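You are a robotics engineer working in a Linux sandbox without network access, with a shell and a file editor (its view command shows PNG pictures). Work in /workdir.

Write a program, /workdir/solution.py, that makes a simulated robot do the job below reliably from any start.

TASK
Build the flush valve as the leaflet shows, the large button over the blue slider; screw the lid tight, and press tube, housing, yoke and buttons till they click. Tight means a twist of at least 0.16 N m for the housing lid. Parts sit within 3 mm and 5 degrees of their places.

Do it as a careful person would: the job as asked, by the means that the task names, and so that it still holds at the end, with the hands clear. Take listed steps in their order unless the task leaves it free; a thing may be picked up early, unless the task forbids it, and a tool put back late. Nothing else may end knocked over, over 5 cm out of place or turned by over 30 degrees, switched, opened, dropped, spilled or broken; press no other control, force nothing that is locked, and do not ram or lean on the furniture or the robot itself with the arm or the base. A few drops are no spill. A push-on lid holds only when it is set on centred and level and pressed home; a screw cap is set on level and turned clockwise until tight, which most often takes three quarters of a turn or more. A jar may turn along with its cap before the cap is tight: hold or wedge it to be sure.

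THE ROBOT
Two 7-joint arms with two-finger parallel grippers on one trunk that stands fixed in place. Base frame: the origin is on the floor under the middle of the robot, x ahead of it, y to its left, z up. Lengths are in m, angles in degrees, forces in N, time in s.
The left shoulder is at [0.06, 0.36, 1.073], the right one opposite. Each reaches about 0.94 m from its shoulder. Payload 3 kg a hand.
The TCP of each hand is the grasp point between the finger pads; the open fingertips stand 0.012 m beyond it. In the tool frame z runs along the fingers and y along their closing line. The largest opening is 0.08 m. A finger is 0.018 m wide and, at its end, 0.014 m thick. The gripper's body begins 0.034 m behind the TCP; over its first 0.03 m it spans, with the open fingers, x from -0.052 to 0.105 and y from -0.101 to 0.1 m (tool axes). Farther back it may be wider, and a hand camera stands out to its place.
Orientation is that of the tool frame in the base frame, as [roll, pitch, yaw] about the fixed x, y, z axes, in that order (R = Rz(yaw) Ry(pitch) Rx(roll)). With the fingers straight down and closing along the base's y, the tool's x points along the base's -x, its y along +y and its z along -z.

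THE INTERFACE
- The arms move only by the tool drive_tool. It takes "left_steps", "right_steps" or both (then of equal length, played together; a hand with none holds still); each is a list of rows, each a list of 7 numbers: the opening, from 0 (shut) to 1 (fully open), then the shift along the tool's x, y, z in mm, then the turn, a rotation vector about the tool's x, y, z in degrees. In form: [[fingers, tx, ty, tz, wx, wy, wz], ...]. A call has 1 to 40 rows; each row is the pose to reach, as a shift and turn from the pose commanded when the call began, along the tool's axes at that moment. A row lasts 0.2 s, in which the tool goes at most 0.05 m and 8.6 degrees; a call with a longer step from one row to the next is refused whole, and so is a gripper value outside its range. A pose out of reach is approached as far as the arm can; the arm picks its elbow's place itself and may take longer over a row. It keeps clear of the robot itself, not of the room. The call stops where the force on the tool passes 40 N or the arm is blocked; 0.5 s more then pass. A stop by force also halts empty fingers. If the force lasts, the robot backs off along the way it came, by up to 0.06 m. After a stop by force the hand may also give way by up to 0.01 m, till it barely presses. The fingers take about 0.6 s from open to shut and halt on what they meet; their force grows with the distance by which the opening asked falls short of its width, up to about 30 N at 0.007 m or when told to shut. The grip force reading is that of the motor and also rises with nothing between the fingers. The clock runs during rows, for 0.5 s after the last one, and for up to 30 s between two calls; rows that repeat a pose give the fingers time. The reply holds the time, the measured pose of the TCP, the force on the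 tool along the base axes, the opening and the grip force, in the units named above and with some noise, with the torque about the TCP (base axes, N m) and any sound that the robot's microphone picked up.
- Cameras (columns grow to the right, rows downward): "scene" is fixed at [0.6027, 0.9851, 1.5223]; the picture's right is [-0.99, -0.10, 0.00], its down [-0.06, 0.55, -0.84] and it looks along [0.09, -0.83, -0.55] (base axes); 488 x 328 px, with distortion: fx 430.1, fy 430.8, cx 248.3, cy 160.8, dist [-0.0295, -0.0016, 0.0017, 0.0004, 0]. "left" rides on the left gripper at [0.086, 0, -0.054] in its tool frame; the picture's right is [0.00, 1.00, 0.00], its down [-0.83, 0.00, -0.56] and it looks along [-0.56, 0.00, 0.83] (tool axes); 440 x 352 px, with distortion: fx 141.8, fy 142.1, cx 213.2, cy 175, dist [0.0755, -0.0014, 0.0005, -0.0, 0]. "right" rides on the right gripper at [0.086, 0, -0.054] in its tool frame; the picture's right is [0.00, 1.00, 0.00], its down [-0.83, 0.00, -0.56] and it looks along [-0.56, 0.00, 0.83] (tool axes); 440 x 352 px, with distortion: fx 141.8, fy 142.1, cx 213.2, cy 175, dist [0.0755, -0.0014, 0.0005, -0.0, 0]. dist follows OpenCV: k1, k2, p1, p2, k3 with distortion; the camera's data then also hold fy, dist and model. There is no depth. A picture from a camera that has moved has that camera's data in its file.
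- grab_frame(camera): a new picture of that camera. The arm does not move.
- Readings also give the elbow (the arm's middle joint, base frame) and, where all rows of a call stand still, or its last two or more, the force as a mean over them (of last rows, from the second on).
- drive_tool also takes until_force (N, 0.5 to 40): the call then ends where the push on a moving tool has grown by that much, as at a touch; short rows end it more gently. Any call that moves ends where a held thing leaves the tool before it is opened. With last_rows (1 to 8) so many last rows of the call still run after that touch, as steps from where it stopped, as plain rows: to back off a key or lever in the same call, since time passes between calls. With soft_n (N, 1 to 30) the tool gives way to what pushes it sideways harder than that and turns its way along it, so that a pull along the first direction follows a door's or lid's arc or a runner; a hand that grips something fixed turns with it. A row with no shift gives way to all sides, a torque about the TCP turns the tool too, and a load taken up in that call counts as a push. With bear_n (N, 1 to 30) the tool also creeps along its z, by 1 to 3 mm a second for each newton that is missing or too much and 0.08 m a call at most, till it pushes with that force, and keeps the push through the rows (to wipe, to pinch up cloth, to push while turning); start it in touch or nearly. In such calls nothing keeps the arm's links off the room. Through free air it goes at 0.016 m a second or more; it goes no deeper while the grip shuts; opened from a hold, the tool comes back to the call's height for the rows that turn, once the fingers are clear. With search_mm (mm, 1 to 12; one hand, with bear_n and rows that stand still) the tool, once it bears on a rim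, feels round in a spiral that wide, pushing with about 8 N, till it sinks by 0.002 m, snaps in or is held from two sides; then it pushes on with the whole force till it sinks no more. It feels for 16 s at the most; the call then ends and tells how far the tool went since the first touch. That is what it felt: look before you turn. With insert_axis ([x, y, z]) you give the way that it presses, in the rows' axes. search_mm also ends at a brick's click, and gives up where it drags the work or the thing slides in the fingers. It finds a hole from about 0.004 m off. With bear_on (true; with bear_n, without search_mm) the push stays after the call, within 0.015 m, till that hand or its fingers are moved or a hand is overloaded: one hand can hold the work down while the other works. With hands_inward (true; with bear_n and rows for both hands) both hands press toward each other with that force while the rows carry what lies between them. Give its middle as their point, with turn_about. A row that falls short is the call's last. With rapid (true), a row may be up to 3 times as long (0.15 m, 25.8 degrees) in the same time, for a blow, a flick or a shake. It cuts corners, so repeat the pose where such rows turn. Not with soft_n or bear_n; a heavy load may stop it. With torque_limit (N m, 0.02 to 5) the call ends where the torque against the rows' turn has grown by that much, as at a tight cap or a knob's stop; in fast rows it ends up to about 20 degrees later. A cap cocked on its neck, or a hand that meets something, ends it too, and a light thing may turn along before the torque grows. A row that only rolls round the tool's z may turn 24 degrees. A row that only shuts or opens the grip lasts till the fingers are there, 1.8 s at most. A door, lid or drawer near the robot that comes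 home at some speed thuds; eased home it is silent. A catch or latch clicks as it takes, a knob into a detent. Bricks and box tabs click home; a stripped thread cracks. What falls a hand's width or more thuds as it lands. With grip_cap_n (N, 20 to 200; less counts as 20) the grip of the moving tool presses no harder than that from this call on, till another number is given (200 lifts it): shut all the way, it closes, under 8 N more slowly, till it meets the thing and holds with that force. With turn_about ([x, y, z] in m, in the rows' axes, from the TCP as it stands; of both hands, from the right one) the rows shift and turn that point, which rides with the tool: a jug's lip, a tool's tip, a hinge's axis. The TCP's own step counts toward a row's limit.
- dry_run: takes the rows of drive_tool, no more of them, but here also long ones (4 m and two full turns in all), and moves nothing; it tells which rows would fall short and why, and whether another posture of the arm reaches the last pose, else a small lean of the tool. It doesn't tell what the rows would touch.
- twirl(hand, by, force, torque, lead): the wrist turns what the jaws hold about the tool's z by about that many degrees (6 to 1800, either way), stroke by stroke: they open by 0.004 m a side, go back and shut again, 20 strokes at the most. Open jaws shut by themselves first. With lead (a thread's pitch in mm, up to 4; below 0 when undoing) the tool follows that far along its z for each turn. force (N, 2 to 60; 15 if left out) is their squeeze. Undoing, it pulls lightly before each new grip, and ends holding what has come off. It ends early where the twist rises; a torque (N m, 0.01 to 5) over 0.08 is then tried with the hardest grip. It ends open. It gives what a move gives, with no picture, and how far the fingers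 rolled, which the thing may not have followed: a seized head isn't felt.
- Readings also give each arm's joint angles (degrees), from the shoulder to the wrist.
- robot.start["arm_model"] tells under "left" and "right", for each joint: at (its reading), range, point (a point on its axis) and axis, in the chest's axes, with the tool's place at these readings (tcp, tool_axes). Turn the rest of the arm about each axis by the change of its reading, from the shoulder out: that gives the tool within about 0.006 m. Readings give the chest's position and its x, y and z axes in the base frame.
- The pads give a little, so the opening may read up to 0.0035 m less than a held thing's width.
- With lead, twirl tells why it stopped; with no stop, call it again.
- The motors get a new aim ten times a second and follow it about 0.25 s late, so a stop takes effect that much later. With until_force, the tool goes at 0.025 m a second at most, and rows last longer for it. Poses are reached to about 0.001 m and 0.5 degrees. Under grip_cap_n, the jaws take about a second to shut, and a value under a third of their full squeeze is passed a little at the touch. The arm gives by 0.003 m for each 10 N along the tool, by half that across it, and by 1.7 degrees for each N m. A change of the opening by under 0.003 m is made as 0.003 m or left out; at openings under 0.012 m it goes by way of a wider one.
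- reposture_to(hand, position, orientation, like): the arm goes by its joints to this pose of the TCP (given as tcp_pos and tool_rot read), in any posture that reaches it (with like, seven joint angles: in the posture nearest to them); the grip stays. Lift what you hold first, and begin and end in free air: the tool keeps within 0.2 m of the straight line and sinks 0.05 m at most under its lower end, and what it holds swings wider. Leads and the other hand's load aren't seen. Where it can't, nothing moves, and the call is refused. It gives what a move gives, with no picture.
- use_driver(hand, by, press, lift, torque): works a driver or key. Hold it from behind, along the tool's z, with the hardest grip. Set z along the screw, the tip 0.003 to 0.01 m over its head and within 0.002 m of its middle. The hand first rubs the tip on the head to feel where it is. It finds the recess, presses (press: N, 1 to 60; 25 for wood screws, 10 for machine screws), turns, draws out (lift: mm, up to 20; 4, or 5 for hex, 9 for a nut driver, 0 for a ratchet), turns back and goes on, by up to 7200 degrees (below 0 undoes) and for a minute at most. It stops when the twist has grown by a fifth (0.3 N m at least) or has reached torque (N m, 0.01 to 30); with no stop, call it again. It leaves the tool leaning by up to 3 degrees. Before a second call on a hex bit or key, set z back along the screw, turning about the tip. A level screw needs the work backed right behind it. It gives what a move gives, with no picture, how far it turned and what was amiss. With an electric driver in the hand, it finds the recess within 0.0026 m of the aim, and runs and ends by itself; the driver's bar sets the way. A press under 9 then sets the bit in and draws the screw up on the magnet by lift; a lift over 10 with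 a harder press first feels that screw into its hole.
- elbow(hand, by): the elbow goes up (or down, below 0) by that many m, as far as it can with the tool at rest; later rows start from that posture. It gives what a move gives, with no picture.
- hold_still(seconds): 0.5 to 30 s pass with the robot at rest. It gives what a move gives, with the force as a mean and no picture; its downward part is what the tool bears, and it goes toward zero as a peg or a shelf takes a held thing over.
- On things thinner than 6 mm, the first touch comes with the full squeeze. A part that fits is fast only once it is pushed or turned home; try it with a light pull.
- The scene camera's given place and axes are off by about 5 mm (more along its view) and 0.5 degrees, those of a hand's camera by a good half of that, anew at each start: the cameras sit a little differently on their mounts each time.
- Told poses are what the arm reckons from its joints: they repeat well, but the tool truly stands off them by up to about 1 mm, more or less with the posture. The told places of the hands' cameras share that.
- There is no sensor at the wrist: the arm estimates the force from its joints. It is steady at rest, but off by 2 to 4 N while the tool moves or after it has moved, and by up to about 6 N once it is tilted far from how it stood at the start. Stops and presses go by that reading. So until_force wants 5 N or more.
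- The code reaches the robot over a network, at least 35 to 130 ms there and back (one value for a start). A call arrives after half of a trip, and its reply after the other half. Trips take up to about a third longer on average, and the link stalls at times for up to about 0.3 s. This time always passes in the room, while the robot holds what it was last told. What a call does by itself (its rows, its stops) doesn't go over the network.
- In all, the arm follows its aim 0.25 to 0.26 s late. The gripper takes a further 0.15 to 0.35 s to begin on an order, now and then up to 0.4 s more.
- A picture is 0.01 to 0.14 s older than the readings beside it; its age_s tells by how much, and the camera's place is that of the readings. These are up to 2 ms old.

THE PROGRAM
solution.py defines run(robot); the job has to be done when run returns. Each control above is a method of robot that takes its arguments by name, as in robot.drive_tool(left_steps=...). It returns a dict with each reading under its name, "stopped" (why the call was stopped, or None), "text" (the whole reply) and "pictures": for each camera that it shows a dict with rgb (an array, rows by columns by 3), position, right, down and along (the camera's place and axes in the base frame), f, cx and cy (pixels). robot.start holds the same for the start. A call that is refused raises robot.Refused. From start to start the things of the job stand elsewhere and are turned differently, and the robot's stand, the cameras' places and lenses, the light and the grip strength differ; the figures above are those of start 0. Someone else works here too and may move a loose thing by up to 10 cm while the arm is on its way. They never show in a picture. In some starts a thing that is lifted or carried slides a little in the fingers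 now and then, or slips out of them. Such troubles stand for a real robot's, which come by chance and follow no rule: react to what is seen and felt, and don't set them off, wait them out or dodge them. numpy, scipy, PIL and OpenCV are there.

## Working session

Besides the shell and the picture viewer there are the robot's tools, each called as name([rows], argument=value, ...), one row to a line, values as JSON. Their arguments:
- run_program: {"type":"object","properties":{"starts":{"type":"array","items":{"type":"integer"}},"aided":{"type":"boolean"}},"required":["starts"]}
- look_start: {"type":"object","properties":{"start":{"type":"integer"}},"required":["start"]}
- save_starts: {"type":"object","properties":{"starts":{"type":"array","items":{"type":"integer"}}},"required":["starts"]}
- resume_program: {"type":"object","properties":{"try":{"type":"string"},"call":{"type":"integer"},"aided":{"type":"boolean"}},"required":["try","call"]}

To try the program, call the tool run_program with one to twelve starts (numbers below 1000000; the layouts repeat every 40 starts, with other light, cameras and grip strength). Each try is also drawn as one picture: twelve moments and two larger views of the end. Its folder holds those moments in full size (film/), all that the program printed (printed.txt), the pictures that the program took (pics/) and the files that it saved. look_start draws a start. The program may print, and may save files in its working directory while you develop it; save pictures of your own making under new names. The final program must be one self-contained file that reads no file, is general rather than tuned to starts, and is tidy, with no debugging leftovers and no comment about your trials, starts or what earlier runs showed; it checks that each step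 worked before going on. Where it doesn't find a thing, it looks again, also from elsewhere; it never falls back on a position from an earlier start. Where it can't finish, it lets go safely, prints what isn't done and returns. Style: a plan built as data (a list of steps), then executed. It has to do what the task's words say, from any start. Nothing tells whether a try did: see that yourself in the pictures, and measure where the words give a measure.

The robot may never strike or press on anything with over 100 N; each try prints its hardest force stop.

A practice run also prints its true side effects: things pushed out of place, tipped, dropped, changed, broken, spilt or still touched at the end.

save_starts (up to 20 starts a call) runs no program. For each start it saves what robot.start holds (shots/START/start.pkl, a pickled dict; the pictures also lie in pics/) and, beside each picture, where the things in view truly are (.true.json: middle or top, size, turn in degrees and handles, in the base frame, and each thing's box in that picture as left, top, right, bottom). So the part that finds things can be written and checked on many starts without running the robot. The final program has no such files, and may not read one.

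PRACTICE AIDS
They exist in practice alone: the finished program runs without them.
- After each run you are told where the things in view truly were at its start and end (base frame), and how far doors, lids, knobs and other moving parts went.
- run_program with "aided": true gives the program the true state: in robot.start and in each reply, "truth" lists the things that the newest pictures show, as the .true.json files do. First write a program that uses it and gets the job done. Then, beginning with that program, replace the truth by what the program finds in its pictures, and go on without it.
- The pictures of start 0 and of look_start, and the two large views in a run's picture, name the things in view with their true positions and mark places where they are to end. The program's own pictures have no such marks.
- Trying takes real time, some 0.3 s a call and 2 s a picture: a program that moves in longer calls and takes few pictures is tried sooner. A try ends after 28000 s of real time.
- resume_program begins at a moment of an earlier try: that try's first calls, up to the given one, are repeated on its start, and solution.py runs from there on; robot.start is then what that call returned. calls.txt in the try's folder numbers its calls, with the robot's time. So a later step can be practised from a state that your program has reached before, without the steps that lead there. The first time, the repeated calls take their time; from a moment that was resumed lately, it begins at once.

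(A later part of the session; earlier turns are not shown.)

run_program(starts=[132,133,134,135,136,137,138,139,140,141,142,143])

```text
start 132: the program ran to its end; ended at 857 s after 440 calls; force stops 0; side effects: none; picture: runs/039_start132/film.png
truly, at the start (base frame, m): valve seat middle [0.711, -0.077, 0.761], turned -58.0 degrees; valve seal middle [0.593, 0.047, 0.748], turned -54.0 degrees; ring float middle [0.618, 0.165, 0.757], turned -89.0 degrees; guide post middle [0.796, -0.37, 0.788], turned -81.0 degrees; level slider middle [0.565, -0.165, 0.752], turned -72.0 degrees; guide post middle [0.805, -0.423, 0.788], turned -81.0 degrees; level slider middle [0.557, -0.206, 0.752], turned -81.0 degrees; lift tube middle [0.787, -0.308, 0.804], turned -81.0 degrees; valve housing middle [0.786, 0.118, 0.785], turned -118.0 degrees; housing lid middle [0.799, 0.27, 0.748], turned -55.0 degrees; button yoke middle [0.582, -0.417, 0.752], turned -77.0 degrees; large push button middle [0.666, -0.255, 0.749], turned -87.0 degrees; small push button middle [0.8, -0.188, 0.749], turned -95.0 degrees; post stand middle [0.796, -0.366, 0.754], turned -81.0 degrees
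truly, at the end (base frame, m): valve seat middle [0.723, -0.073, 0.761], turned -128.0 degrees; guide post middle [0.698, -0.105, 0.844], turned -40.0 degrees; level slider middle [0.697, -0.105, 0.83], turned -129.0 degrees; valve housing middle [0.723, -0.073, 0.819], turned -129.0 degrees; housing lid middle [0.723, -0.073, 0.86], turned -155.0 degrees; button yoke middle [0.723, -0.073, 0.889], turned -130.0 degrees; large push button middle [0.731, -0.064, 0.902], turned -130.0 degrees; small push button middle [0.712, -0.087, 0.902], turned -130.0 degrees; post stand middle [0.796, -0.366, 0.754], turned -81.0 degrees; worn cartridge middle [0.815, 0.92, 0.777], turned -110.0 degrees

start 133: the program ran to its end; ended at 850 s after 454 calls; force stops 0; side effects: none; picture: runs/039_start133/film.png
truly, at the start (base frame, m): valve seat middle [0.7, -0.066, 0.761], turned -91.0 degrees; valve seal middle [0.715, 0.097, 0.748], turned -104.0 degrees; ring float middle [0.574, 0.009, 0.757], turned -122.0 degrees; guide post middle [0.811, -0.374, 0.788], turned -123.0 degrees; level slider middle [0.734, -0.151, 0.752], turned -106.0 degrees; guide post middle [0.781, -0.419, 0.788], turned -123.0 degrees; level slider middle [0.727, -0.192, 0.752], turned -99.0 degrees; lift tube middle [0.845, -0.322, 0.804], turned -123.0 degrees; valve housing middle [0.811, 0.0, 0.785], turned -82.0 degrees; housing lid middle [0.713, 0.215, 0.748], turned -125.0 degrees; button yoke middle [0.607, -0.467, 0.752], turned -131.0 degrees; large push button middle [0.782, -0.119, 0.749], turned -90.0 degrees; small push button middle [0.802, -0.243, 0.749], turned -67.0 degrees; post stand middle [0.813, -0.371, 0.754], turned -123.0 degrees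; valve leaflet middle [1.004, 0.038, 0.873], turned -97.0 degrees
truly, at the end (base frame, m): valve seat middle [0.711, -0.057, 0.761], turned -161.0 degrees; level slider middle [0.749, -0.043, 0.83], turned -160.0 degrees; guide post middle [0.672, -0.071, 0.844], turned -70.0 degrees; level slider middle [0.672, -0.071, 0.83], turned -160.0 degrees; lift tube middle [0.711, -0.058, 0.826], turned -175.0 degrees; valve housing middle [0.711, -0.057, 0.819], turned -160.0 degrees; housing lid middle [0.711, -0.057, 0.86], turned 150.0 degrees; button yoke middle [0.711, -0.057, 0.889], turned -160.0 degrees; large push button middle [0.723, -0.053, 0.902], turned 20.0 degrees; small push button middle [0.694, -0.063, 0.902], turned 20.0 degrees; post stand middle [0.813, -0.371, 0.754], turned -123.0 degrees
install float: the float is not where it was

start 134: the program ran to its end; ended at 822 s after 436 calls; force stops 0; side effects: none; picture: runs/039_start134/film.png
truly, at the start (base frame, m): valve seat middle [0.689, -0.115, 0.761], turned -95.0 degrees; valve seal middle [0.586, 0.068, 0.748], turned -116.0 degrees; ring float middle [0.684, 0.2, 0.757], turned -84.0 degrees; guide post middle [0.782, -0.279, 0.788], turned -98.0 degrees; level slider middle [0.558, -0.114, 0.752], turned -121.0 degrees; guide post middle [0.775, -0.332, 0.788], turned -98.0 degrees; level slider middle [0.59, -0.214, 0.752], turned -79.0 degrees; lift tube middle [0.791, -0.217, 0.804], turned -98.0 degrees; valve housing middle [0.78, 0.098, 0.785], turned -62.0 degrees; housing lid middle [0.839, 0.241, 0.748], turned -93.0 degrees; button yoke middle [0.645, -0.46, 0.752], turned -101.0 degrees; large push button middle [0.809, -0.124,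 0.749], turned -101.0 degrees; small push button middle [0.642, -0.345, 0.749], turned -126.0 degrees; post stand middle [0.783, -0.275, 0.754], turned -98.0 degrees
truly, at the end (base frame, m): valve seat middle [0.602, -0.059, 0.761], turned -166.0 degrees; guide post middle [0.642, -0.05, 0.844], turned -166.0 degrees; level slider middle [0.641, -0.049, 0.83], turned -166.0 degrees; level slider middle [0.562, -0.069, 0.83], turned -167.0 degrees; valve housing middle [0.602, -0.059, 0.819], turned -166.0 degrees; housing lid middle [0.602, -0.059, 0.86], turned 161.0 degrees; button yoke middle [0.602, -0.059, 0.889], turned -166.0 degrees; large push button middle [0.614, -0.056, 0.902], turned 14.0 degrees; small push button middle [0.584, -0.064, 0.902], turned -166.0 degrees; post stand middle [0.783, -0.275, 0.754], turned -98.0 degrees; worn cartridge middle [0.815, 0.92, 0.777], turned -110.0 degrees

start 135: the program ran to its end; ended at 949 s after 480 calls; force stops 0; side effects: none; picture: runs/039_start135/film.png
truly, at the start (base frame, m): valve seat middle [0.739, -0.047, 0.761], turned -104.0 degrees; valve seal middle [0.627, -0.048, 0.748], turned -125.0 degrees; ring float middle [0.629, 0.156, 0.757], turned -92.0 degrees; guide post middle [0.792, -0.319, 0.788], turned -102.0 degrees; level slider middle [0.655, -0.156, 0.752], turned -126.0 degrees; guide post middle [0.78, -0.371, 0.788], turned -102.0 degrees; level slider middle [0.652, -0.306, 0.752], turned -67.0 degrees; lift tube middle [0.805, -0.258, 0.804], turned -102.0 degrees; valve housing middle [0.732, 0.098, 0.785], turned -69.0 degrees; housing lid middle [0.695, 0.28, 0.748], turned -111.0 degrees; button yoke middle [0.578, -0.412, 0.752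], turned -87.0 degrees; large push button middle [0.734, -0.19, 0.749], turned -94.0 degrees; small push button middle [0.809, -0.169, 0.749], turned -125.0 degrees; post stand middle [0.793, -0.315, 0.754], turned -102.0 degrees
truly, at the end (base frame, m): valve seat middle [0.73, -0.039, 0.761], turned -174.0 degrees; guide post middle [0.77, -0.035, 0.844], turned 6.0 degrees; level slider middle [0.77, -0.035, 0.83], turned -174.0 degrees; guide post middle [0.689, -0.043, 0.844], turned -85.0 degrees; level slider middle [0.689, -0.043, 0.83], turned -174.0 degrees; lift tube middle [0.73, -0.04, 0.826], turned -160.0 degrees; valve housing middle [0.73, -0.039, 0.819], turned -174.0 degrees; housing lid middle [0.73, -0.039, 0.86], turned 149.0 degrees; button yoke middle [0.73, -0.039, 0.889], turned -174.0 degrees; large push button middle [0.742, -0.038, 0.902], turned 6.0 degrees; small push button middle [0.712, -0.041, 0.902], turned 6.0 degrees; post stand middle [0.793, -0.315, 0.754], turned -102.0 degrees
install small button: the small button has slipped out of the fingers

start 136: the program ran to its end; ended at 877 s after 459 calls; force stops 0; side effects: none; picture: runs/039_start136/film.png
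truly, at the start (base frame, m): valve seat middle [0.724, -0.041, 0.761], turned -65.0 degrees; valve seal middle [0.602, -0.005, 0.748], turned -82.0 degrees; ring float middle [0.634, 0.114, 0.757], turned -95.0 degrees; guide post middle [0.81, -0.299, 0.788], turned -104.0 degrees; level slider middle [0.658, -0.167, 0.752], turned -118.0 degrees; guide post middle [0.796, -0.351, 0.788], turned -104.0 degrees; level slider middle [0.575, -0.303, 0.752], turned -65.0 degrees; lift tube middle [0.825, -0.238, 0.804], turned -104.0 degrees; valve housing middle [0.839, 0.112, 0.785], turned -71.0 degrees; housing lid middle [0.68, 0.255, 0.748], turned -61.0 degrees; button yoke middle [0.649, -0.461, 0.752], turned -70.0 degrees; large push button middle [0.72, -0.174, 0.749], turned -95.0 degrees; small push button middle [0.713, -0.285, 0.749], turned -112.0 degrees
truly, at the end (base frame, m): valve seat middle [0.738, -0.034, 0.761], turned -133.0 degrees; guide post middle [0.71, -0.063, 0.844], turned -45.0 degrees; level slider middle [0.71, -0.064, 0.83], turned -135.0 degrees; valve housing middle [0.738, -0.034, 0.819], turned -135.0 degrees; housing lid middle [0.738, -0.034, 0.86], turned -159.0 degrees; button yoke middle [0.738, -0.034, 0.889], turned -135.0 degrees; large push button middle [0.747, -0.026, 0.902], turned -135.0 degrees; small push button middle [0.726, -0.047, 0.902], turned -135.0 degrees; post stand middle [0.811, -0.295, 0.754], turned -104.0 degrees; worn cartridge middle [0.815, 0.92, 0.777], turned -110.0 degrees

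start 137: the program ran to its end; ended at 810 s after 438 calls; force stops 0; side effects: none; picture: runs/039_start137/film.png
truly, at the start (base frame, m): valve seat middle [0.736, -0.043, 0.761], turned -67.0 degrees; valve seal middle [0.616, -0.08, 0.748], turned -80.0 degrees; ring float middle [0.641, 0.119, 0.757], turned -76.0 degrees; guide post middle [0.802, -0.287, 0.788], turned -80.0 degrees; level slider middle [0.723, -0.179, 0.752], turned -89.0 degrees; guide post middle [0.811, -0.34, 0.788], turned -80.0 degrees; level slider middle [0.64, -0.263, 0.752], turned -64.0 degrees; lift tube middle [0.79, -0.226, 0.804], turned -80.0 degrees; valve housing middle [0.731, 0.096, 0.785], turned -83.0 degrees; housing lid middle [0.677, 0.232, 0.748], turned -105.0 degrees; button yoke middle [0.659, -0.456, 0.752], turned -86.0 degrees; large push button middle [0.659, -0.165, 0.749], turned -48.0 degrees; small push button middle [0.66, -0.334, 0.749], turned -92.0 degrees; post stand middle [0.801, -0.283, 0.754], turned -80.0 degrees
truly, at the end (base frame, m): valve seat middle [0.746, -0.036, 0.761], turned -141.0 degrees; valve seal middle [0.746, -0.036, 0.782], turned -163.0 degrees; ring float middle [0.747, -0.036, 0.813], turned -171.0 degrees; guide post middle [0.714, -0.062, 0.844], turned -51.0 degrees; level slider middle [0.714, -0.062, 0.83], turned -141.0 degrees; valve housing middle [0.746, -0.036, 0.819], turned -141.0 degrees; housing lid middle [0.746, -0.036, 0.86], turned 159.0 degrees; button yoke middle [0.746, -0.036, 0.889], turned -141.0 degrees; large push button middle [0.756, -0.028, 0.902], turned 39.0 degrees; small push button middle [0.732, -0.048, 0.902], turned 39.0 degrees; post stand middle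 [0.801, -0.283, 0.754], turned -80.0 degrees; worn cartridge middle [0.815, 0.92, 0.777], turned -110.0 degrees

start 138: the program ran to its end; ended at 812 s after 432 calls; force stops 0; side effects: none; picture: runs/039_start138/film.png
truly, at the start (base frame, m): valve seat middle [0.731, -0.041, 0.761], turned -117.0 degrees; valve seal middle [0.598, 0.064, 0.748], turned -115.0 degrees; ring float middle [0.588, 0.146, 0.757], turned -65.0 degrees; guide post middle [0.825, -0.296, 0.788], turned -80.0 degrees; level slider middle [0.568, -0.137, 0.752], turned -108.0 degrees; guide post middle [0.834, -0.35, 0.788], turned -80.0 degrees; level slider middle [0.598, -0.302, 0.752], turned -106.0 degrees; lift tube middle [0.814, -0.235, 0.804], turned -80.0 degrees; valve housing middle [0.802, 0.18, 0.785], turned -94.0 degrees; housing lid middle [0.595, 0.275, 0.748], turned -105.0 degrees; button yoke middle [0.606, -0.436, 0.752], turned -67.0 degrees; large push button middle [0.664, -0.169, 0.749], turned -95.0 degrees; small push button middle [0.73, -0.224, 0.749], turned -69.0 degrees; post stand middle [0.824, -0.292, 0.754], turned -80.0 degrees
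truly, at the end (base frame, m): valve seat middle [0.738, -0.034, 0.761], turned 173.0 degrees; valve seal middle [0.739, -0.035, 0.782], turned 163.0 degrees; guide post middle [0.779, -0.039, 0.844], turned -8.0 degrees; level slider middle [0.779, -0.04, 0.83], turned 172.0 degrees; guide post middle [0.698, -0.029, 0.844], turned -97.0 degrees; level slider middle [0.698, -0.029, 0.83], turned 173.0 degrees; lift tube middle [0.739, -0.035, 0.826], turned -127.0 degrees; valve housing middle [0.738, -0.034, 0.819], turned 173.0 degrees; housing lid middle [0.738, -0.034, 0.86], turned 150.0 degrees; button yoke middle [0.738, -0.034, 0.889], turned 172.0 degrees; large push button middle [0.751, -0.036, 0.902], turned -7.0 degrees; small push button middle [0.72, -0.032, 0.902], turned 172.0 degrees; post stand middle [0.824, -0.292, 0.754], turned -80.0 degrees

start 139: the program ran to its end; ended at 890 s after 454 calls; force stops 0; side effects: none; picture: runs/039_start139/film.png
truly, at the start (base frame, m): valve seat middle [0.707, -0.054, 0.761], turned -121.0 degrees; valve seal middle [0.619, 0.06, 0.748], turned -53.0 degrees; ring float middle [0.568, 0.143, 0.757], turned -71.0 degrees; guide post middle [0.807, -0.369, 0.788], turned -95.0 degrees; level slider middle [0.552, -0.182, 0.752], turned -113.0 degrees; guide post middle [0.802, -0.423, 0.788], turned -95.0 degrees; level slider middle [0.637, -0.231, 0.752], turned -115.0 degrees; lift tube middle [0.812, -0.308, 0.804], turned -95.0 degrees; valve housing middle [0.716, 0.078, 0.785], turned -81.0 degrees; housing lid middle [0.728, 0.247, 0.748], turned -120.0 degrees; button yoke middle [0.72, -0.416, 0.752], turned -95.0 degrees; large push button middle [0.604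, -0.095, 0.749], turned -84.0 degrees; small push button middle [0.783, -0.19, 0.749], turned -70.0 degrees; post stand middle [0.807, -0.365, 0.754], turned -95.0 degrees
truly, at the end (base frame, m): valve seat middle [0.718, -0.047, 0.761], turned 169.0 degrees; guide post middle [0.678, -0.04, 0.844], turned -99.0 degrees; level slider middle [0.678, -0.04, 0.83], turned 170.0 degrees; valve housing middle [0.718, -0.047, 0.819], turned 171.0 degrees; housing lid middle [0.718, -0.047, 0.86], turned 126.0 degrees; button yoke middle [0.718, -0.047, 0.889], turned 171.0 degrees; large push button middle [0.73, -0.049, 0.902], turned -9.0 degrees; small push button middle [0.7, -0.044, 0.902], turned -10.0 degrees; post stand middle [0.807, -0.365, 0.754], turned -95.0 degrees
install lid: the lid is not where it was

start 140: the program ran to its end; ended at 859 s after 440 calls; force stops 0; side effects: none; picture: runs/039_start140/film.png
truly, at the start (base frame, m): valve seat middle [0.713, -0.087, 0.761], turned -64.0 degrees; valve seal middle [0.621, 0.072, 0.748], turned -101.0 degrees; ring float middle [0.665, 0.164, 0.757], turned -110.0 degrees; guide post middle [0.89, -0.31, 0.788], turned -121.0 degrees; level slider middle [0.563, -0.207, 0.752], turned -66.0 degrees; guide post middle [0.862, -0.356, 0.788], turned -121.0 degrees; level slider middle [0.574, -0.332, 0.752], turned -79.0 degrees; lift tube middle [0.922, -0.257, 0.804], turned -121.0 degrees; valve housing middle [0.716, 0.065, 0.785], turned -103.0 degrees; housing lid middle [0.678, 0.243, 0.748], turned -94.0 degrees; button yoke middle [0.72, -0.428, 0.752], turned -97.0 degrees; large push button middle [0.712, -0.202, 0.749], turned -85.0 degrees; small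 push button middle [0.789, -0.289, 0.749], turned -119.0 degrees; valve leaflet middle [0.957, 0.051, 0.873], turned -86.0 degrees
truly, at the end (base frame, m): valve seat middle [0.722, -0.077, 0.761], turned -136.0 degrees; valve seal middle [0.723, -0.077, 0.782], turned 167.0 degrees; ring float middle [0.723, -0.077, 0.813], turned 159.0 degrees; level slider middle [0.752, -0.05, 0.83], turned -136.0 degrees; guide post middle [0.692, -0.105, 0.844], turned -140.0 degrees; level slider middle [0.693, -0.105, 0.83], turned -142.0 degrees; valve housing middle [0.722, -0.077, 0.819], turned -137.0 degrees; housing lid middle [0.722, -0.077, 0.86], turned 174.0 degrees; button yoke middle [0.722, -0.077, 0.889], turned -137.0 degrees; large push button middle [0.731, -0.069, 0.902], turned 43.0 degrees; small push button middle [0.709, -0.09, 0.902], turned -137.0 degrees; worn cartridge middle [0.815, 0.92, 0.777], turned -110.0 degrees
install large button: the large button is not where it was

start 141: the program ran to its end; ended at 982 s after 519 calls; force stops 0; side effects: none; picture: runs/039_start141/film.png
truly, at the start (base frame, m): valve seat middle [0.688, -0.063, 0.761], turned -98.0 degrees; valve seal middle [0.571, 0.038, 0.748], turned -97.0 degrees; ring float middle [0.61, 0.127, 0.757], turned -108.0 degrees; guide post middle [0.873, -0.207, 0.788], turned -108.0 degrees; level slider middle [0.714, -0.148, 0.752], turned -85.0 degrees; guide post middle [0.856, -0.259, 0.788], turned -108.0 degrees; level slider middle [0.617, -0.18, 0.752], turned -65.0 degrees; lift tube middle [0.893, -0.148, 0.804], turned -108.0 degrees; valve housing middle [0.748, 0.146, 0.785], turned -63.0 degrees; housing lid middle [0.709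, 0.29, 0.748], turned -83.0 degrees; button yoke middle [0.679, -0.446, 0.752], turned -134.0 degrees; large push button middle [0.764, -0.26, 0.749], turned -103.0 degrees; small push button middle [0.81, -0.329, 0.749], turned -88.0 degrees
truly, at the end (base frame, m): valve seat middle [0.697, -0.059, 0.761], turned -171.0 degrees; level slider middle [0.738, -0.052, 0.83], turned -170.0 degrees; level slider middle [0.657, -0.065, 0.83], turned 8.0 degrees; valve housing middle [0.697, -0.059, 0.819], turned -171.0 degrees; housing lid middle [0.697, -0.059, 0.86], turned 166.0 degrees; button yoke middle [0.697, -0.059, 0.889], turned -170.0 degrees; large push button middle [0.709, -0.057, 0.902], turned -171.0 degrees; small push button middle [0.679, -0.062, 0.902], turned -170.0 degrees; worn cartridge middle [0.815, 0.92, 0.777], turned -110.0 degrees
install green slider: the green slider has slipped out of the fingers
install yoke: the yoke has slipped out of the fingers

start 142: the program ran to its end; ended at 917 s after 473 calls; force stops 0; side effects: none; picture: runs/039_start142/film.png
truly, at the start (base frame, m): valve seat middle [0.702, -0.046, 0.761], turned -65.0 degrees; valve seal middle [0.708, 0.123, 0.748], turned -51.0 degrees; ring float middle [0.612, 0.162, 0.757], turned -125.0 degrees; guide post middle [0.799, -0.356, 0.788], turned -73.0 degrees; level slider middle [0.73, -0.186, 0.752], turned -71.0 degrees; guide post middle [0.815, -0.408, 0.788], turned -73.0 degrees; level slider middle [0.628, -0.315, 0.752], turned -61.0 degrees; lift tube middle [0.781, -0.297, 0.804], turned -73.0 degrees; valve housing middle [0.828, 0.095, 0.785], turned -71.0 degrees; housing lid middle [0.746, 0.243, 0.748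], turned -71.0 degrees; button yoke middle [0.663, -0.431, 0.752], turned -120.0 degrees; large push button middle [0.826, -0.213, 0.749], turned -70.0 degrees; small push button middle [0.612, -0.262, 0.749], turned -111.0 degrees; post stand middle [0.798, -0.352, 0.754], turned -73.0 degrees
truly, at the end (base frame, m): valve seat middle [0.713, -0.037, 0.761], turned -129.0 degrees; level slider middle [0.739, -0.005, 0.83], turned -125.0 degrees; guide post middle [0.688, -0.068, 0.844], turned -39.0 degrees; level slider middle [0.687, -0.068, 0.83], turned -129.0 degrees; valve housing middle [0.713, -0.037, 0.819], turned -129.0 degrees; housing lid middle [0.713, -0.037, 0.86], turned -170.0 degrees; button yoke middle [0.713, -0.037, 0.889], turned -129.0 degrees; large push button middle [0.721, -0.027, 0.902], turned -130.0 degrees; small push button middle [0.702, -0.051, 0.902], turned -130.0 degrees; post stand middle [0.798, -0.352, 0.754], turned -73.0 degrees
install seal: the seal does not sit in its place

start 143: the program ran to its end; ended at 862 s after 443 calls; force stops 0; side effects: none; picture: runs/039_start143/film.png
truly, at the start (base frame, m): valve seat middle [0.707, -0.088, 0.761], turned -98.0 degrees; valve seal middle [0.672, 0.042, 0.748], turned -109.0 degrees; ring float middle [0.682, 0.14, 0.757], turned -65.0 degrees; guide post middle [0.837, -0.312, 0.788], turned -79.0 degrees; level slider middle [0.63, -0.213, 0.752], turned -68.0 degrees; guide post middle [0.847, -0.365, 0.788], turned -79.0 degrees; level slider middle [0.642, -0.307, 0.752], turned -100.0 degrees; lift tube middle [0.826, -0.251, 0.804], turned -79.0 degrees; valve housing middle [0.803, 0.09, 0.785], turned -90.0 degrees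; housing lid middle [0.659, 0.285, 0.748], turned -57.0 degrees; button yoke middle [0.711, -0.411, 0.752], turned -66.0 degrees; large push button middle [0.583, -0.108, 0.749], turned -94.0 degrees; small push button middle [0.751, -0.301, 0.749], turned -120.0 degrees
truly, at the end (base frame, m): valve seat middle [0.716, -0.084, 0.761], turned -169.0 degrees; level slider middle [0.756, -0.076, 0.83], turned -168.0 degrees; guide post middle [0.676, -0.094, 0.844], turned -78.0 degrees; level slider middle [0.676, -0.094, 0.83], turned -167.0 degrees; lift tube middle [0.716, -0.084, 0.826], turned -139.0 degrees; valve housing middle [0.716, -0.084, 0.819], turned -167.0 degrees; housing lid middle [0.716, -0.084, 0.86], turned -165.0 degrees; button yoke middle [0.716, -0.084, 0.889], turned -168.0 degrees; large push button middle [0.728, -0.082, 0.902], turned -168.0 degrees; small push button middle [0.698, -0.088, 0.902], turned -168.0 degrees; post stand middle [0.836, -0.308, 0.754], turned -79.0 degrees; worn cartridge middle [0.815, 0.92, 0.777], turned -110.0 degrees
install blue slider: the blue slider has moved
```

```bash
cd /workdir; ls; ls runs | tail -30; wc -l src/*.py solution.py; cmp solution.py old/final1.py && echo same
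```

```text
__pycache__
build.sh
chk.py
dev.py
dims.py
exp
old
p1.py
pics
rec.py
runs
shots
solution.py
src
start0
t10.py
t11.py
t12.py
t13.py
t14.py
t15.py
t16.py
t17.py
t18.py
t19.py
t2.py
t20.py
t3.py
t4.py
t5.py
t6.py
t7.py
t8.py
t9.py
tmp
tools.py
035_start107
036_start105
037_start109
037_start110
037_start111
037_start112
038_start120
038_start121
038_start122
038_start123
038_start124
038_start125
038_start126
038_start127
038_start128
038_start129
038_start130
038_start131
039_start132
039_start133
039_start134
039_start135
039_start136
039_start137
039_start138
039_start139
039_start140
039_start141
039_start142
039_start143
    89 src/a_head.py
   152 src/b_shapes.py
   115 src/c_view.py
    52 src/d_find.py
   129 src/e_fit.py
   216 src/f_arm.py
   288 src/g_plan.py
   549 src/h_job.py
  1590 solution.py
  3180 total
same
```

```bash
cd /workdir; cat src/h_job.py
```

```text
# ---------------------------------------------------------------- the job

STAND = {"stand": np.eye(4), "tube": shift(-58 * MM, 0, 16 * MM),
         "post #1": shift(4 * MM, 0, 8 * MM), "post #2": shift(58 * MM, 0, 8 * MM)}
# What stands on the table, large things first, with the turns to try; 0 is square to the robot.
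LAYOUT = [({"leaflet foot": np.eye(4)}, range(-35, 36, 5)), (STAND, range(-180, 180, 6))] + [
    ({name: np.eye(4)}, turns) for name, turns in (
        ("seat", range(-45, 45, 10)), ("housing", range(-90, 90, 10)), ("yoke", range(-90, 90, 8)),
        ("lid", [0]), ("float", [0]), ("seal", [0]),
        ("blue slider", range(-90, 90, 15)), ("green slider", range(-90, 90, 15)),
        ("large button", range(-90, 90, 15)), ("small button", range(-90, 90, 15)))]
LOOKOUTS = {"left": [(0.70, 0.15)], "right": [(0.70, -0.10), (0.72, -0.33)]}
SIDESTEPS = [(0, 0), (-0.04, 0.07), (0.02, -0.07)]
# Where to try a part that lands on the rim of its place.
FEELERS = [np.zeros(3)] + [apply(spin(Z, turn), 1.3 * MM * X) for turn in (0, 180, 60, 240, 120, 300)]
SEEN, FOUND = 0.35, 0.45                        # the share of a part's edges that has to show: where it was, and anew
PITCH, LID_HOME = 3 * MM, TABLE + 112.5 * MM    # the lid's thread, and the height of its foot at the thread's end
PUSH = 30                                       # N that hold the valve on the table while the lid is turned
BERTH, WIDE_BERTH = 0.06, 0.2                   # room round the valve's axis: as a rule, and to get at a part beside it


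def is_turnless(body):
    return all(map(is_round, body.parts)) and abs(body.pose[2, 2]) > 0.9


def on_table(body, turn=0, handicap=0.0):
    """A gauge for a body that rests on the table, from a guess that is turned by so much."""
    pivot = frame(body.pose[:3, 3] if is_upright(body.pose) else middle_of(body))
    if turn:
        body = Body(body.parts, pivot @ spin(Z, turn) @ inverse(pivot) @ body.pose)
    return Gauge(body, (10, 10, 0, 0, 0, 0 if is_turnless(body) else 10), pivot, handicap)


def divider_contrast(views, pose):
    """How much brighter the wall between the yoke's two pockets is than its surroundings, were the yoke at pose."""
    points = np.stack(np.meshgrid([2, 5.5, 9], np.arange(-11, 12), [24.8]), -1)[:, :, 0] * MM
    levels = [np.log(view.sample(view.rgb, view.project(apply(pose, points)), cv2.INTER_CUBIC).clip(0) + 10) for view in views]
    return np.mean(levels, (0, 1, 3)) @ (-1, 2, -1)


class Job:
    def __init__(self, robot):
        self.left, self.right, self.bench = Hand(robot, "left"), Hand(robot, "right"), Bench()
        self.hands, self.clicked, self.taken_from = (self.left, self.right), set(), {}
        self.sidesteps = itertools.cycle(SIDESTEPS)

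    # ---- getting about

    def travel(self, hand, goal):
        """Rise, go across clear of everything, and come down to goal."""
        room, start = Room(self.bench.bodies), hand.pose
        for z in itertools.count(max(start[2, 3], goal[2, 3]), 0.01):
            up, over = at_height(start, z), at_height(goal, z)
            if z > 1.05 or not any(room.tightness(hand.sweeps(pose)) for pose in [up, *hand.route(up, over, 0.02)]):
                break
        hand.go(hand.within_reach(up), hand.within_reach(over), goal)

    def park(self, hand):
        """Wait beside the work, facing it."""
        goal = shift(0.63, 0.6 * hand.sign, 1.0) @ pointing_down(-90 * hand.sign, 25)
        if distance(hand.pose, goal) > 0.01:
            self.travel(hand, goal)

    def use(self, hand):
        self.park(self.left if hand is self.right else self.right)
        hand.raise_elbow()
        return hand

    def circle(self, hand, x, y, lowest, count=3):
        """Pictures from all round, with the tool upright at this place or as near as it gets."""
        room = Room(self.bench.bodies)
        for z in itertools.count(lowest, 0.01):
            tool = hand.within_reach(shift(x, y, z) @ pointing_down(0))
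            if z > 1.05 or not any(room.tightness(hand.sweeps(tool @ spin(Z, turn))) for turn in range(0, 360, 15)):
                break
        turn = np.copysign(360 / count, hand.swing(hand.pose))
        self.travel(self.use(hand), tool @ spin(Z, hand.swing(tool) - turn * (count - 1) / 2))
        views = [hand.look()]
        for _ in range(count - 1):
            hand.roll(turn)
            views.append(hand.look())
        return views

    # ---- looking

    def sweep(self):
        """Pictures of the whole table, each time from other places."""
        step = next(self.sidesteps)
        views = [view for hand in self.hands for lookout in LOOKOUTS[hand.side]
                 for view in self.circle(hand, *np.add(lookout, step), 0.95, 4)]
        for view in views:
            view.camera.tables.append(view.table_colour())
        return views

    def refresh(self, name, views, turns=(0,), **options):
        """Measure anew where the body stands that this part belongs to, trying these turns from how it stood."""
        body = self.bench.body_of(name)
        guesses = [on_table(Body(body.parts, body.pose), turn, 0.1 * (turn == 90)) for turn in turns]
        if len(guesses) > 1:
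            guesses = [self.bench.best_fit(views, guesses, reaches=(5, 3, 2, 1.5))]
        gauge = self.bench.best_fit(views, guesses, **options)
        if gauge.score < SEEN:
            raise Lost(name)
        body.pose = gauge.body.pose

    def inspect(self, turns=range(-40, 41, 10)):
        """Measure the valve from close by and all round."""
        valve = self.bench.valve
        views = self.circle(self.right, *valve.pose[:2, 3], top_of(valve) + 0.03)
        self.refresh("seat", views, turns, calibrate=True)

    def face_yoke(self):
        """See at which end the yoke has its large pocket."""
        yoke = self.bench.body_of("yoke")
        views = self.circle(self.right, *yoke.pose[:2, 3], top_of(yoke) + 0.06, 4)
        self.refresh("yoke", views)
        yoke.pose = max(yoke.pose, yoke.pose @ spin(Z, 180), key=lambda pose: divider_contrast(views, pose))

    def tell_buttons(self, views):
        """The two buttons look alike from afar: measure them both ways round and keep the better."""
        one, two = buttons = [self.bench.body_of(f"{size} button") for size in ("large", "small")]
        trials = []
        for _ in range(2):
            one.pose, two.pose = two.pose, one.pose
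            trials.append([self.bench.best_fit(views, [on_table(Body(body.parts, body.pose), turn) for turn in range(0, 180, 30)])
                           for body in buttons])
        one.pose, two.pose = (gauge.body.pose for gauge in max(trials, key=lambda gauges: sum(each.score for each in gauges)))

    def guesses(self, body, maps):
        """Gauges for where the maps show a body, in each way that it can rest, and for where a part may have stuck."""
        name, room = next(iter(body.parts)), Room(self.bench.without(*body.parts))
        loose, bare = kind_of(name) in HANDLING, name == "seat" and "housing" not in body.parts
        for rest in resting_poses(name) if loose else [standing(0, 0, yaw_of(body.pose))]:
            turnless = bare or is_turnless(Body(body.parts, rest))
            turns = [0] if turnless else range(0, 360, 12) if loose else range(-42, 43, 6)
            peaks = itertools.islice(maps.find(body.parts, [spin(Z, turn) @ rest for turn in turns], room), 3)
            turns = (0, -12, 12, 90, 168, 180, 192, 270) if loose and not turnless else [0]
            starts = [on_table(Body(found.parts, found.pose), turn) for _, found in peaks for turn in turns]
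            best = self.bench.best_fit(maps.views, starts, reaches=(5, 3, 2, 1.5))
            if best:
                yield on_table(best.body, handicap=0 if is_upright(rest) else 0.05)
            if best and loose:
                yield Gauge(single(name, best.body.pose), (5, 5, 4, 8, 8, 8), frame(middle_of(best.body)), handicap=0.15)
        yield on_table(Body(body.parts, body.pose), handicap=0 if tilt_of(body.pose) < 1 else 0.1)
        poses = [self.taken_from[name]] if name in self.taken_from else []
        for step in FITTINGS:
            if step.part == name and step.on in self.bench.valve.parts:
                poses += [shift(z=height * MM) @ self.bench.place_for(step) for height in np.arange(0, step.mouth + 4, 4)]
        yield from (Gauge(single(name, pose), (2, 2, 2, 3, 3, 0 if is_round(name) else 3)) for pose in poses)

    def seek(self, body, height=None, reach=None):
        """Look for a body from a height over its place and this far round it, or else all over the table."""
        if height:
            place = middle_of(body)[:2]
            far = place[1] > 0 and self.right.spare_reach(standing(*place) @ pointing_down(0)) < -0.05
            maps = Survey(self.circle(self.left if far else self.right, *place, height, 4), place - reach, place + reach)
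        else:
            maps = Survey(self.sweep())
        gauge = self.bench.best_fit(maps.views, list(self.guesses(body, maps)))
        if gauge and gauge.score > FOUND:
            body.pose = gauge.body.pose
            return True
        return False

    def relocate(self, name):
        """Find a part again: round its last place or all over the table, and then from close by."""
        if name != "seat":
            self.unload()
        body = self.bench.body_of(name)
        for scope in ((0.96, 0.2), ()):
            if self.seek(body, *scope):
                self.unload()
                if body is self.bench.valve:
                    return self.inspect()
                if self.seek(body, top_of(body) + 0.04, 0.09):
                    return None
        raise Lost(name, "was not found")

    def check_load(self, hand, view, slides=(0,)):
        """Measure how the part sits in the fingers, were it to have slid down by one of these distances."""
        (name,), view.load = hand.load.parts, ()
        guesses = [Gauge(single(name, shift(z=-slide) @ hand.carried().pose), (0.7, 0.2, 1, 0.2, 1, 0), hand.pose,
                         handicap=0.05 * bool(slide)) for slide in slides]
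        gauge = self.bench.best_fit([view], guesses, reaches=(3, 2, 1.5, 1.5))
        if gauge.score > SEEN and (gauge.handicap or not handling_of(name).soft):
            hand.load.pose = inverse(hand.pose) @ gauge.body.pose
        view.load = hand.carried().scene()

    # ---- handling

    def grasp(self, name, move):
        """Look at a part from close by and shut the fingers on it; the pose that the tool was meant to have."""
        hand, planned, handling = self.use(move.hand), self.bench.pose_of(name), handling_of(name)
        width, tool = width_in(name, move.hold), planned @ inverse(move.hold)
        hand.opening = min(width + 2 * PLAY, hand.WIDEST)
        alone = len(self.bench.body_of(name).parts) == 1 and is_upright(planned)
        for clearance in (0.08, 0.025):
            self.travel(hand, hand.within_reach(at_height(tool, top_of(single(name, planned)) + clearance)))
            self.refresh(name, [hand.look()], (0, 90) if alone and handling.alike > 90 else [0])
            change = inverse(planned) @ self.bench.pose_of(name)
            if np.linalg.norm(change[:3, 3]) > 8 * MM or np.linalg.norm(turn_of(change)) > 12:
                raise Mishap(f"the {name} has moved")
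            tool = self.bench.pose_of(name) @ inverse(move.hold)
        hand.go(at_height(tool, hand.pose[2, 3]))
        hand.lower(tool[2, 3], 8, pace=4 * MM)
        if hand.pose[2, 3] > tool[2, 3] + 2.5 * MM:
            hand.rise(0.04)
            raise Lost(name, "could not be reached")
        hand.grip(width - 5 * MM if handling.soft else 0)
        if not handling.soft and abs(hand.width - width) > 3.5 * MM:
            hand.grip(width + 2 * PLAY)
            hand.rise(0.04)
            raise Lost(name, "was not gripped as meant")
        return tool

    def take(self, name, move):
        hand, tool = move.hand, self.grasp(name, move)
        off = inverse(hand.pose) @ tool
        hand.load = self.bench.detach(name)
        self.taken_from[name] = hand.load.pose
        hand.load.pose = shift(off[0, 3], 0, off[2, 3]) @ spin(Y, turn_of(off)[1]) @ move.hold
        self.check_load(hand, hand.look())
        hand.rise(0.03, pace=0.01)

    def release(self, hand):
        part, (name,) = hand.carried(), hand.load.parts
        opening = max(width_in(name, hand.load.pose), hand.width) + PLAY
        hand.load = None
        self.bench.bodies.append(part)
        hand.grip(opening)
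        hand.rise(max(top_of(part) + 0.025 - hand.pose[2, 3], 0.02), pace=0.01)
        return part

    def settle(self, hand):
        """Let go of a part, and take it to rest on the table below."""
        part = self.release(hand)
        (name,), (x, y, _) = part.parts, middle_of(part)
        rights = tilt_of(part.pose) < handling_of(name).rights + 20
        part.pose = grounded(name, spin(Z, yaw_of(part.pose)) if rights else part.pose, x, y)

    def set_down(self, hand, target):
        goal = target @ inverse(hand.load.pose)
        self.travel(hand, shift(z=hand.sag() + 0.01) @ goal)
        hand.lower(max(goal[2, 3] - 2 * MM, goal[2, 3] + TABLE + MM - hand.bulk(goal, hand.width)[:, 2].min()), 6)
        self.settle(hand)

    def unload(self):
        """Put what the hands hold on a free spot."""
        for hand in self.hands:
            if hand.load and hand.empty:
                self.settle(hand)
            elif hand.load:
                (name,), targets = hand.load.parts, self.bench.free_targets(hand.carried(), (hand, self.right))
                move = self.bench.planner(self.use(hand), name).placing(hand.pose, hand.load.pose, targets)
                unturned = min(targets, key=lambda each: np.linalg.norm(turn_of(inverse(each[1]) @ hand.carried().pose)))
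                self.set_down(hand, move.target if move else unturned[1])

    def carry(self, name, move):
        self.take(name, move)
        self.set_down(move.hand, move.target)

    def way_aside(self, name, also=()):
        """The cheapest move of a part to a spot where the right hand takes it easily."""
        part = single(name, self.bench.pose_of(name))
        return cheapest(self.bench.move(hand, name, self.bench.free_targets(part, (hand, self.right), also))
                        for hand in (self.right, self.left))

    def slide_valve(self, berth):
        """Draw the valve over the table to where it is well in reach and has that much room; tells if it was moved."""
        hand, valve, way = self.right, self.bench.valve, self.bench.way_out(self.right, berth)
        name = next((each for each in ("yoke", "lid", "housing") if each in valve.parts), None)
        move = name and np.linalg.norm(way) > 0.015 and self.bench.move(hand, name, [(0, valve.place(name))])
        if move:
            self.grasp(name, move)
            hand.go(frame(way) @ hand.pose, pace=8 * MM)
            valve.pose = frame(way) @ valve.pose
            hand.grip(hand.width + 2 * PLAY)
            hand.rise(0.04)
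            self.inspect()
        return bool(move)

    def clear_round(self, name):
        """Move the valve or a loose part that stands close to this one."""
        middle = middle_of(single(name, self.bench.pose_of(name)))
        gaps = {body: np.linalg.norm((body.points() - middle)[:, :2], axis=1).min() for body in self.bench.without(name)
                if "seat" in body.parts or len(body.parts) == 1 and kind_of(*body.parts) in HANDLING}
        for body in sorted((body for body in gaps if gaps[body] < 0.12), key=gaps.get):
            if "seat" in body.parts:
                if self.slide_valve(WIDE_BERTH):
                    return None
            elif move := self.way_aside(*body.parts, [body]):
                return self.carry(*body.parts, move)
        raise Lost(name, "cannot be taken where it is")

    def tip(self, name):
        """Tip a fallen part toward upright, at a spot that has room for the leaning hand."""
        part, planner = single(name, self.bench.pose_of(name)), self.bench.planner(self.right, name)
        move, start = planner.tipping(part.pose, self.bench.spots(part, [self.right]))
        if not move:
            raise Lost(name, "cannot be stood up")
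        if planner.taking(part.pose, move.hold) > 1:
            first = cheapest(self.bench.move(hand, name, [(0, start)]) for hand in (self.right, self.left))
            if not first:
                return self.clear_round(name)
            self.carry(name, first)
        self.carry(name, move)
        return self.relocate(name)

    def fetch(self, step):
        """Get a part into the right hand, by way of a free spot if that is better; the target that it is held for."""
        name, eased = step.part, False
        for _ in range(6):
            if not is_upright(self.bench.pose_of(name)):
                self.tip(name)
                continue
            if name == "yoke":
                self.face_yoke()
            move = self.bench.move(self.right, name, self.bench.targets(step))
            best = move if eased or move and move.cost < DETOUR else cheapest([move, self.way_aside(name)])
            if best and best is move:
                self.take(name, move)
                return move.target
            if best:
                self.carry(name, best)
                eased = True
            elif not (eased and self.slide_valve(WIDE_BERTH)):
                self.clear_round(name)
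        raise Mishap(f"there is no way to take the {name}")

    def insert(self, step, target):
        """Put the part that the right hand holds in its place."""
        hand, bench = self.right, self.bench

        def goal(height):
            return shift(z=(height - step.drop) * MM) @ target @ inverse(hand.load.pose)

        above = shift(z=hand.sag()) @ goal(step.mouth + 5)
        self.travel(hand, above)
        view, valve = hand.look(), on_table(Body(bench.valve.parts, bench.valve.pose))
        self.check_load(hand, view, np.arange(0, hand.sag(), 2 * MM))
        bench.measure([view], [valve])
        if valve.score < SEEN or distance(valve.body.pose, bench.valve.pose) > 3 * MM:
            raise Lost("seat")
        home, hover, hand.clicks = goal(step.drop)[2, 3], goal(step.mouth + 7), 0
        entered = home + min(step.mouth / 2, 7) * MM
        for offset in FEELERS:
            hand.aim(frame(offset) @ hover)
            hand.lower(home - (0 if step.drop else 3 * MM), 7)
            if hand.pose[2, 3] < entered:
                break
            hover = at_height(hover, hand.pose[2, 3] + 3 * MM)
            hand.rise(3 * MM)
        else:
            hand.aim(hover)
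            hand.search(8, 4)
            hand.lower(home, 7)
        for force in (step.press, step.press + 8):
            if step.press and hand.pose[2, 3] < entered and not hand.clicks:
                hand.lower(home - 0.025, force, pace=MM)
        if hand.clicks:
            self.clicked.add(step.part)
        elif hand.pose[2, 3] > (home + 3 * MM if step.press else entered):
            hand.go(at_height(hand.pose, above[2, 3]), pace=0.01)
            raise Lost("seat", f"did not take the {step.part}")
        self.release(hand)

    def verify(self, step):
        """See that the part sits in its place, and count it to the valve."""
        bench, name, valve = self.bench, step.part, self.bench.valve
        bench.attach(name, bench.place_for(step))
        views = self.circle(self.right, *valve.pose[:2, 3], top_of(valve) + 0.03)
        whole = on_table(Body(valve.parts, valve.pose))
        bench.measure(views, [whole], reaches=(5, 4, 3, 2))
        if max(whole.score, whole.support["seat"]) < SEEN:
            raise Lost("seat")
        valve.pose, place = whole.body.pose, valve.parts[name]
        gauge = Gauge(bench.detach(name), (2, 2, 2, 1, 1, 0 if is_round(name) else 3))
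        bench.bodies.append(gauge.body)
        bench.measure(views, [on_table(valve), gauge], calibrate=True, reaches=(3, 2, 1.5, 1.5))
        if name not in self.clicked and (gauge.score < SEEN or not bench.in_place(step)):
            raise Lost(name, "does not sit in its place")
        off = inverse(valve.pose @ place) @ gauge.body.pose
        bench.attach(name, valve.pose @ place @ standing(*off[:2, 3], yaw_of(off), 0))

    # ---- steps

    def survey(self):
        """Find everything on the table, and with that how the cameras sit on the hands."""
        views, bodies = self.sweep(), []
        maps = Survey(views)
        for parts, turns in LAYOUT:
            score, body = next(maps.find(dict(parts), [standing(0, 0, turn - 90) for turn in turns], Room(bodies)), (0, None))
            if score < 0.2:
                raise Mishap(f"the {next(iter(parts))} was not found")
            bodies.append(single("leaflet", body.pose) if "leaflet foot" in parts else body)
        self.bench.bodies = bodies
        self.bench.measure(views, [on_table(body) for body in bodies[1:]], calibrate=True)
        self.tell_buttons(views)
        gauges = [on_table(body) for body in bodies[1:]]
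        self.bench.measure(views, gauges, reaches=(2, 1.5))
        for gauge in gauges:
            if gauge.score < FOUND:
                raise Mishap(f"the {next(iter(gauge.body.parts))} was not found")

    def make_room(self, steps):
        """Set aside the parts that the growing valve would bar the way to."""
        future = copy.deepcopy(self.bench)
        for step in steps:
            near = np.linalg.norm((future.pose_of(step.part) - future.valve.pose)[:2, 3]) < 0.17
            if near and "housing" in future.valve.parts:
                move = future.move(self.right, step.part, future.targets(step))
                aside = (not move or move.cost > DETOUR) and self.way_aside(step.part, [future.valve])
                if aside:
                    self.carry(step.part, aside)
            future.attach(step.part, future.pose_of(step.on) @ step.pose)

    def install(self, step):
        if not self.bench.in_place(step):
            self.insert(step, self.fetch(step))
        self.verify(step)

    def press(self, step):
        """Press a part down with the fingertips, if it has not clicked yet."""
        hand, part = self.right, single(step.part, self.bench.pose_of(step.part))
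        if step.part in self.clicked:
            return
        hand.opening, hand.clicks = step.tips * MM, 0
        tool = min((shift(*part.pose[:2, 3], top_of(part) + 0.03) @ pointing_down(yaw_of(part.pose) + turn)
                    for turn in (0, 180)), key=lambda pose: abs(hand.swing(pose)))
        self.travel(self.use(hand), tool)
        hand.lower(top_of(part) - 0.015, 33, pace=MM)
        hand.rise(0.03)
        self.inspect([0])
        if not hand.clicks:
            print(f"No click was heard from the {step.part}.")

    def reach_lid(self, opening, height, stroke):
        """Bring the TCP down to a height over the lid's foot, turned back by half a stroke; how far it stays above."""
        hand, tool = self.use(self.right), frame(apply(self.bench.pose_of("lid"), Z * height)) @ pointing_down(0)
        tool = tool @ spin(Z, hand.swing(tool) - stroke / 2)
        hand.opening = opening
        self.travel(hand, shift(z=0.03) @ tool)
        hand.lower(tool[2, 3], 8, pace=3 * MM)
        return hand.pose[2, 3] - tool[2, 3]

    def turn_lid(self, stroke, push):
        """Turn clockwise under a push; how far the hand got. The valve slides to where the hand is."""
        hand, valve = self.right, self.bench.valve
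        hand.send([np.zeros(6)] * 5, bear_n=push, bear_on=True)
        before = hand.swing(hand.pose)
        hand.roll(stroke, pace=stroke / 32, bear_n=push)
        valve.pose = frame((hand.pose - valve.pose)[:3, 3] * (1, 1, 0)) @ valve.pose
        return before - hand.swing(hand.pose)

    def leave_lid(self, stroke, sunk):
        """Lift the hand off and measure the valve; how far it has turned along."""
        valve, before = self.bench.valve, yaw_of(self.bench.valve.pose)
        valve.parts["lid"] = shift(z=-sunk) @ valve.parts["lid"]
        self.right.rise(0.03)
        self.inspect(range(0, -min(int(stroke) + 10, 160), -14))
        return wrap(before - yaw_of(valve.pose))

    def screw_down(self, stroke):
        """Take the lid by its rim and run it down its thread."""
        hand, width = self.right, 2 * SHAPES["lid"][0].outer[0]
        short = self.reach_lid(width + 2 * PLAY, 20 * MM, stroke)
        hand.grip(0)
        held = abs(hand.width - width) < 4 * MM and short < 3 * MM
        turned = self.turn_lid(stroke, PUSH / 2) if held else 0
        hand.grip(width + 2 * PLAY)
        self.leave_lid(stroke, turned / 360 * PITCH)

    def twist_home(self, stroke):
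        """Turn the lid with the fingertips pressed on its top, which cannot slide down as a grip does; tells if it is tight.

        Under PUSH the valve holds on the table up to about 0.26 N m, so the lid is tight once the valve turns along."""
        hand, tips = self.right, SHAPES["lid"][-1].z[1] + 12 * MM
        touched = self.reach_lid(34 * MM, tips - 6 * MM, stroke) > 2.5 * MM
        if touched:
            self.turn_lid(stroke, PUSH)
        pushed, foot = touched and hand.force[2] > PUSH - 4, hand.pose[2, 3] - tips
        home = foot < LID_HOME + 3.5 * MM
        spun = self.leave_lid(stroke, self.bench.pose_of("lid")[2, 3] - (LID_HOME if home else foot))
        return home and pushed and spun > 25

    def tighten(self):
        for _ in range(12):
            thread = (self.bench.pose_of("lid")[2, 3] - LID_HOME) / PITCH * 360
            if thread > 90:
                self.screw_down(min(thread, 255))
            elif self.twist_home(135):
                return
        raise Mishap("the lid did not get tight")

    def finish(self):
        for hand in self.hands:
            self.park(hand)

    def attempt(self, action, *details):
        """Carry out a step; after a mishap look for what is missing, empty the hands and begin the step again."""
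        lost = []
        for _ in range(8):
            try:
                while lost:
                    self.relocate(lost[-1])
                    lost.pop()
                self.unload()
                getattr(self, action)(*details)
                return True
            except Mishap as mishap:
                print(f"{describe(action, *details)}: {mishap}")
                if isinstance(mishap, Lost) and mishap.part not in lost:
                    lost.append(mishap.part)
        return False


FITTINGS = [
    Fitting("seal", "seat", (0, 34), mouth=9),
    Fitting("tube", "seal", (0, 4), mouth=11, press=26),
    Fitting("float", "tube", (0, 18), mouth=78, drop=18),
    Fitting("housing", "seat", (0, 34), mouth=100, press=30, tips=36),
    Fitting("lid", "housing", (0, 87), mouth=13),
    Fitting("post #1", "housing", (-40.8, 30), mouth=14.5),
    Fitting("post #2", "housing", (40.8, 30), mouth=14.5),
    Fitting("blue slider", "housing", (-40.8, 44.5), mouth=65.5, drop=11),
    Fitting("green slider", "housing", (40.8, 44.5), mouth=65.5, drop=11),
    Fitting("yoke", "housing", (0, 102.5), mouth=7.5, press=25, tips=22),
    Fitting("large button", "yoke", (-12.3, 16.5), mouth=8.3, press=20),
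    Fitting("small button", "yoke", (17.8, 16.5), mouth=8.3, press=20),
]
FOLLOW_UPS = {"housing": [("slide_valve", BERTH)], "lid": [("tighten",), ("slide_valve", BERTH)]}
PLAN = [("survey",), ("make_room", FITTINGS), ("inspect",)]
for fitting in FITTINGS:
    PLAN += [("install", fitting)] + [("press", fitting)] * bool(fitting.press) + FOLLOW_UPS.get(fitting.part, [])


def describe(action, *details):
    return " ".join([*action.split("_"), *(each.part for each in details if isinstance(each, Fitting))])


def run(robot):
    job = Job(robot)
    for index, step in enumerate(PLAN):
        if not job.attempt(*step):
            print("Not done:", ", ".join(describe(*each) for each in PLAN[index:]))
            break
    job.attempt("finish")
```

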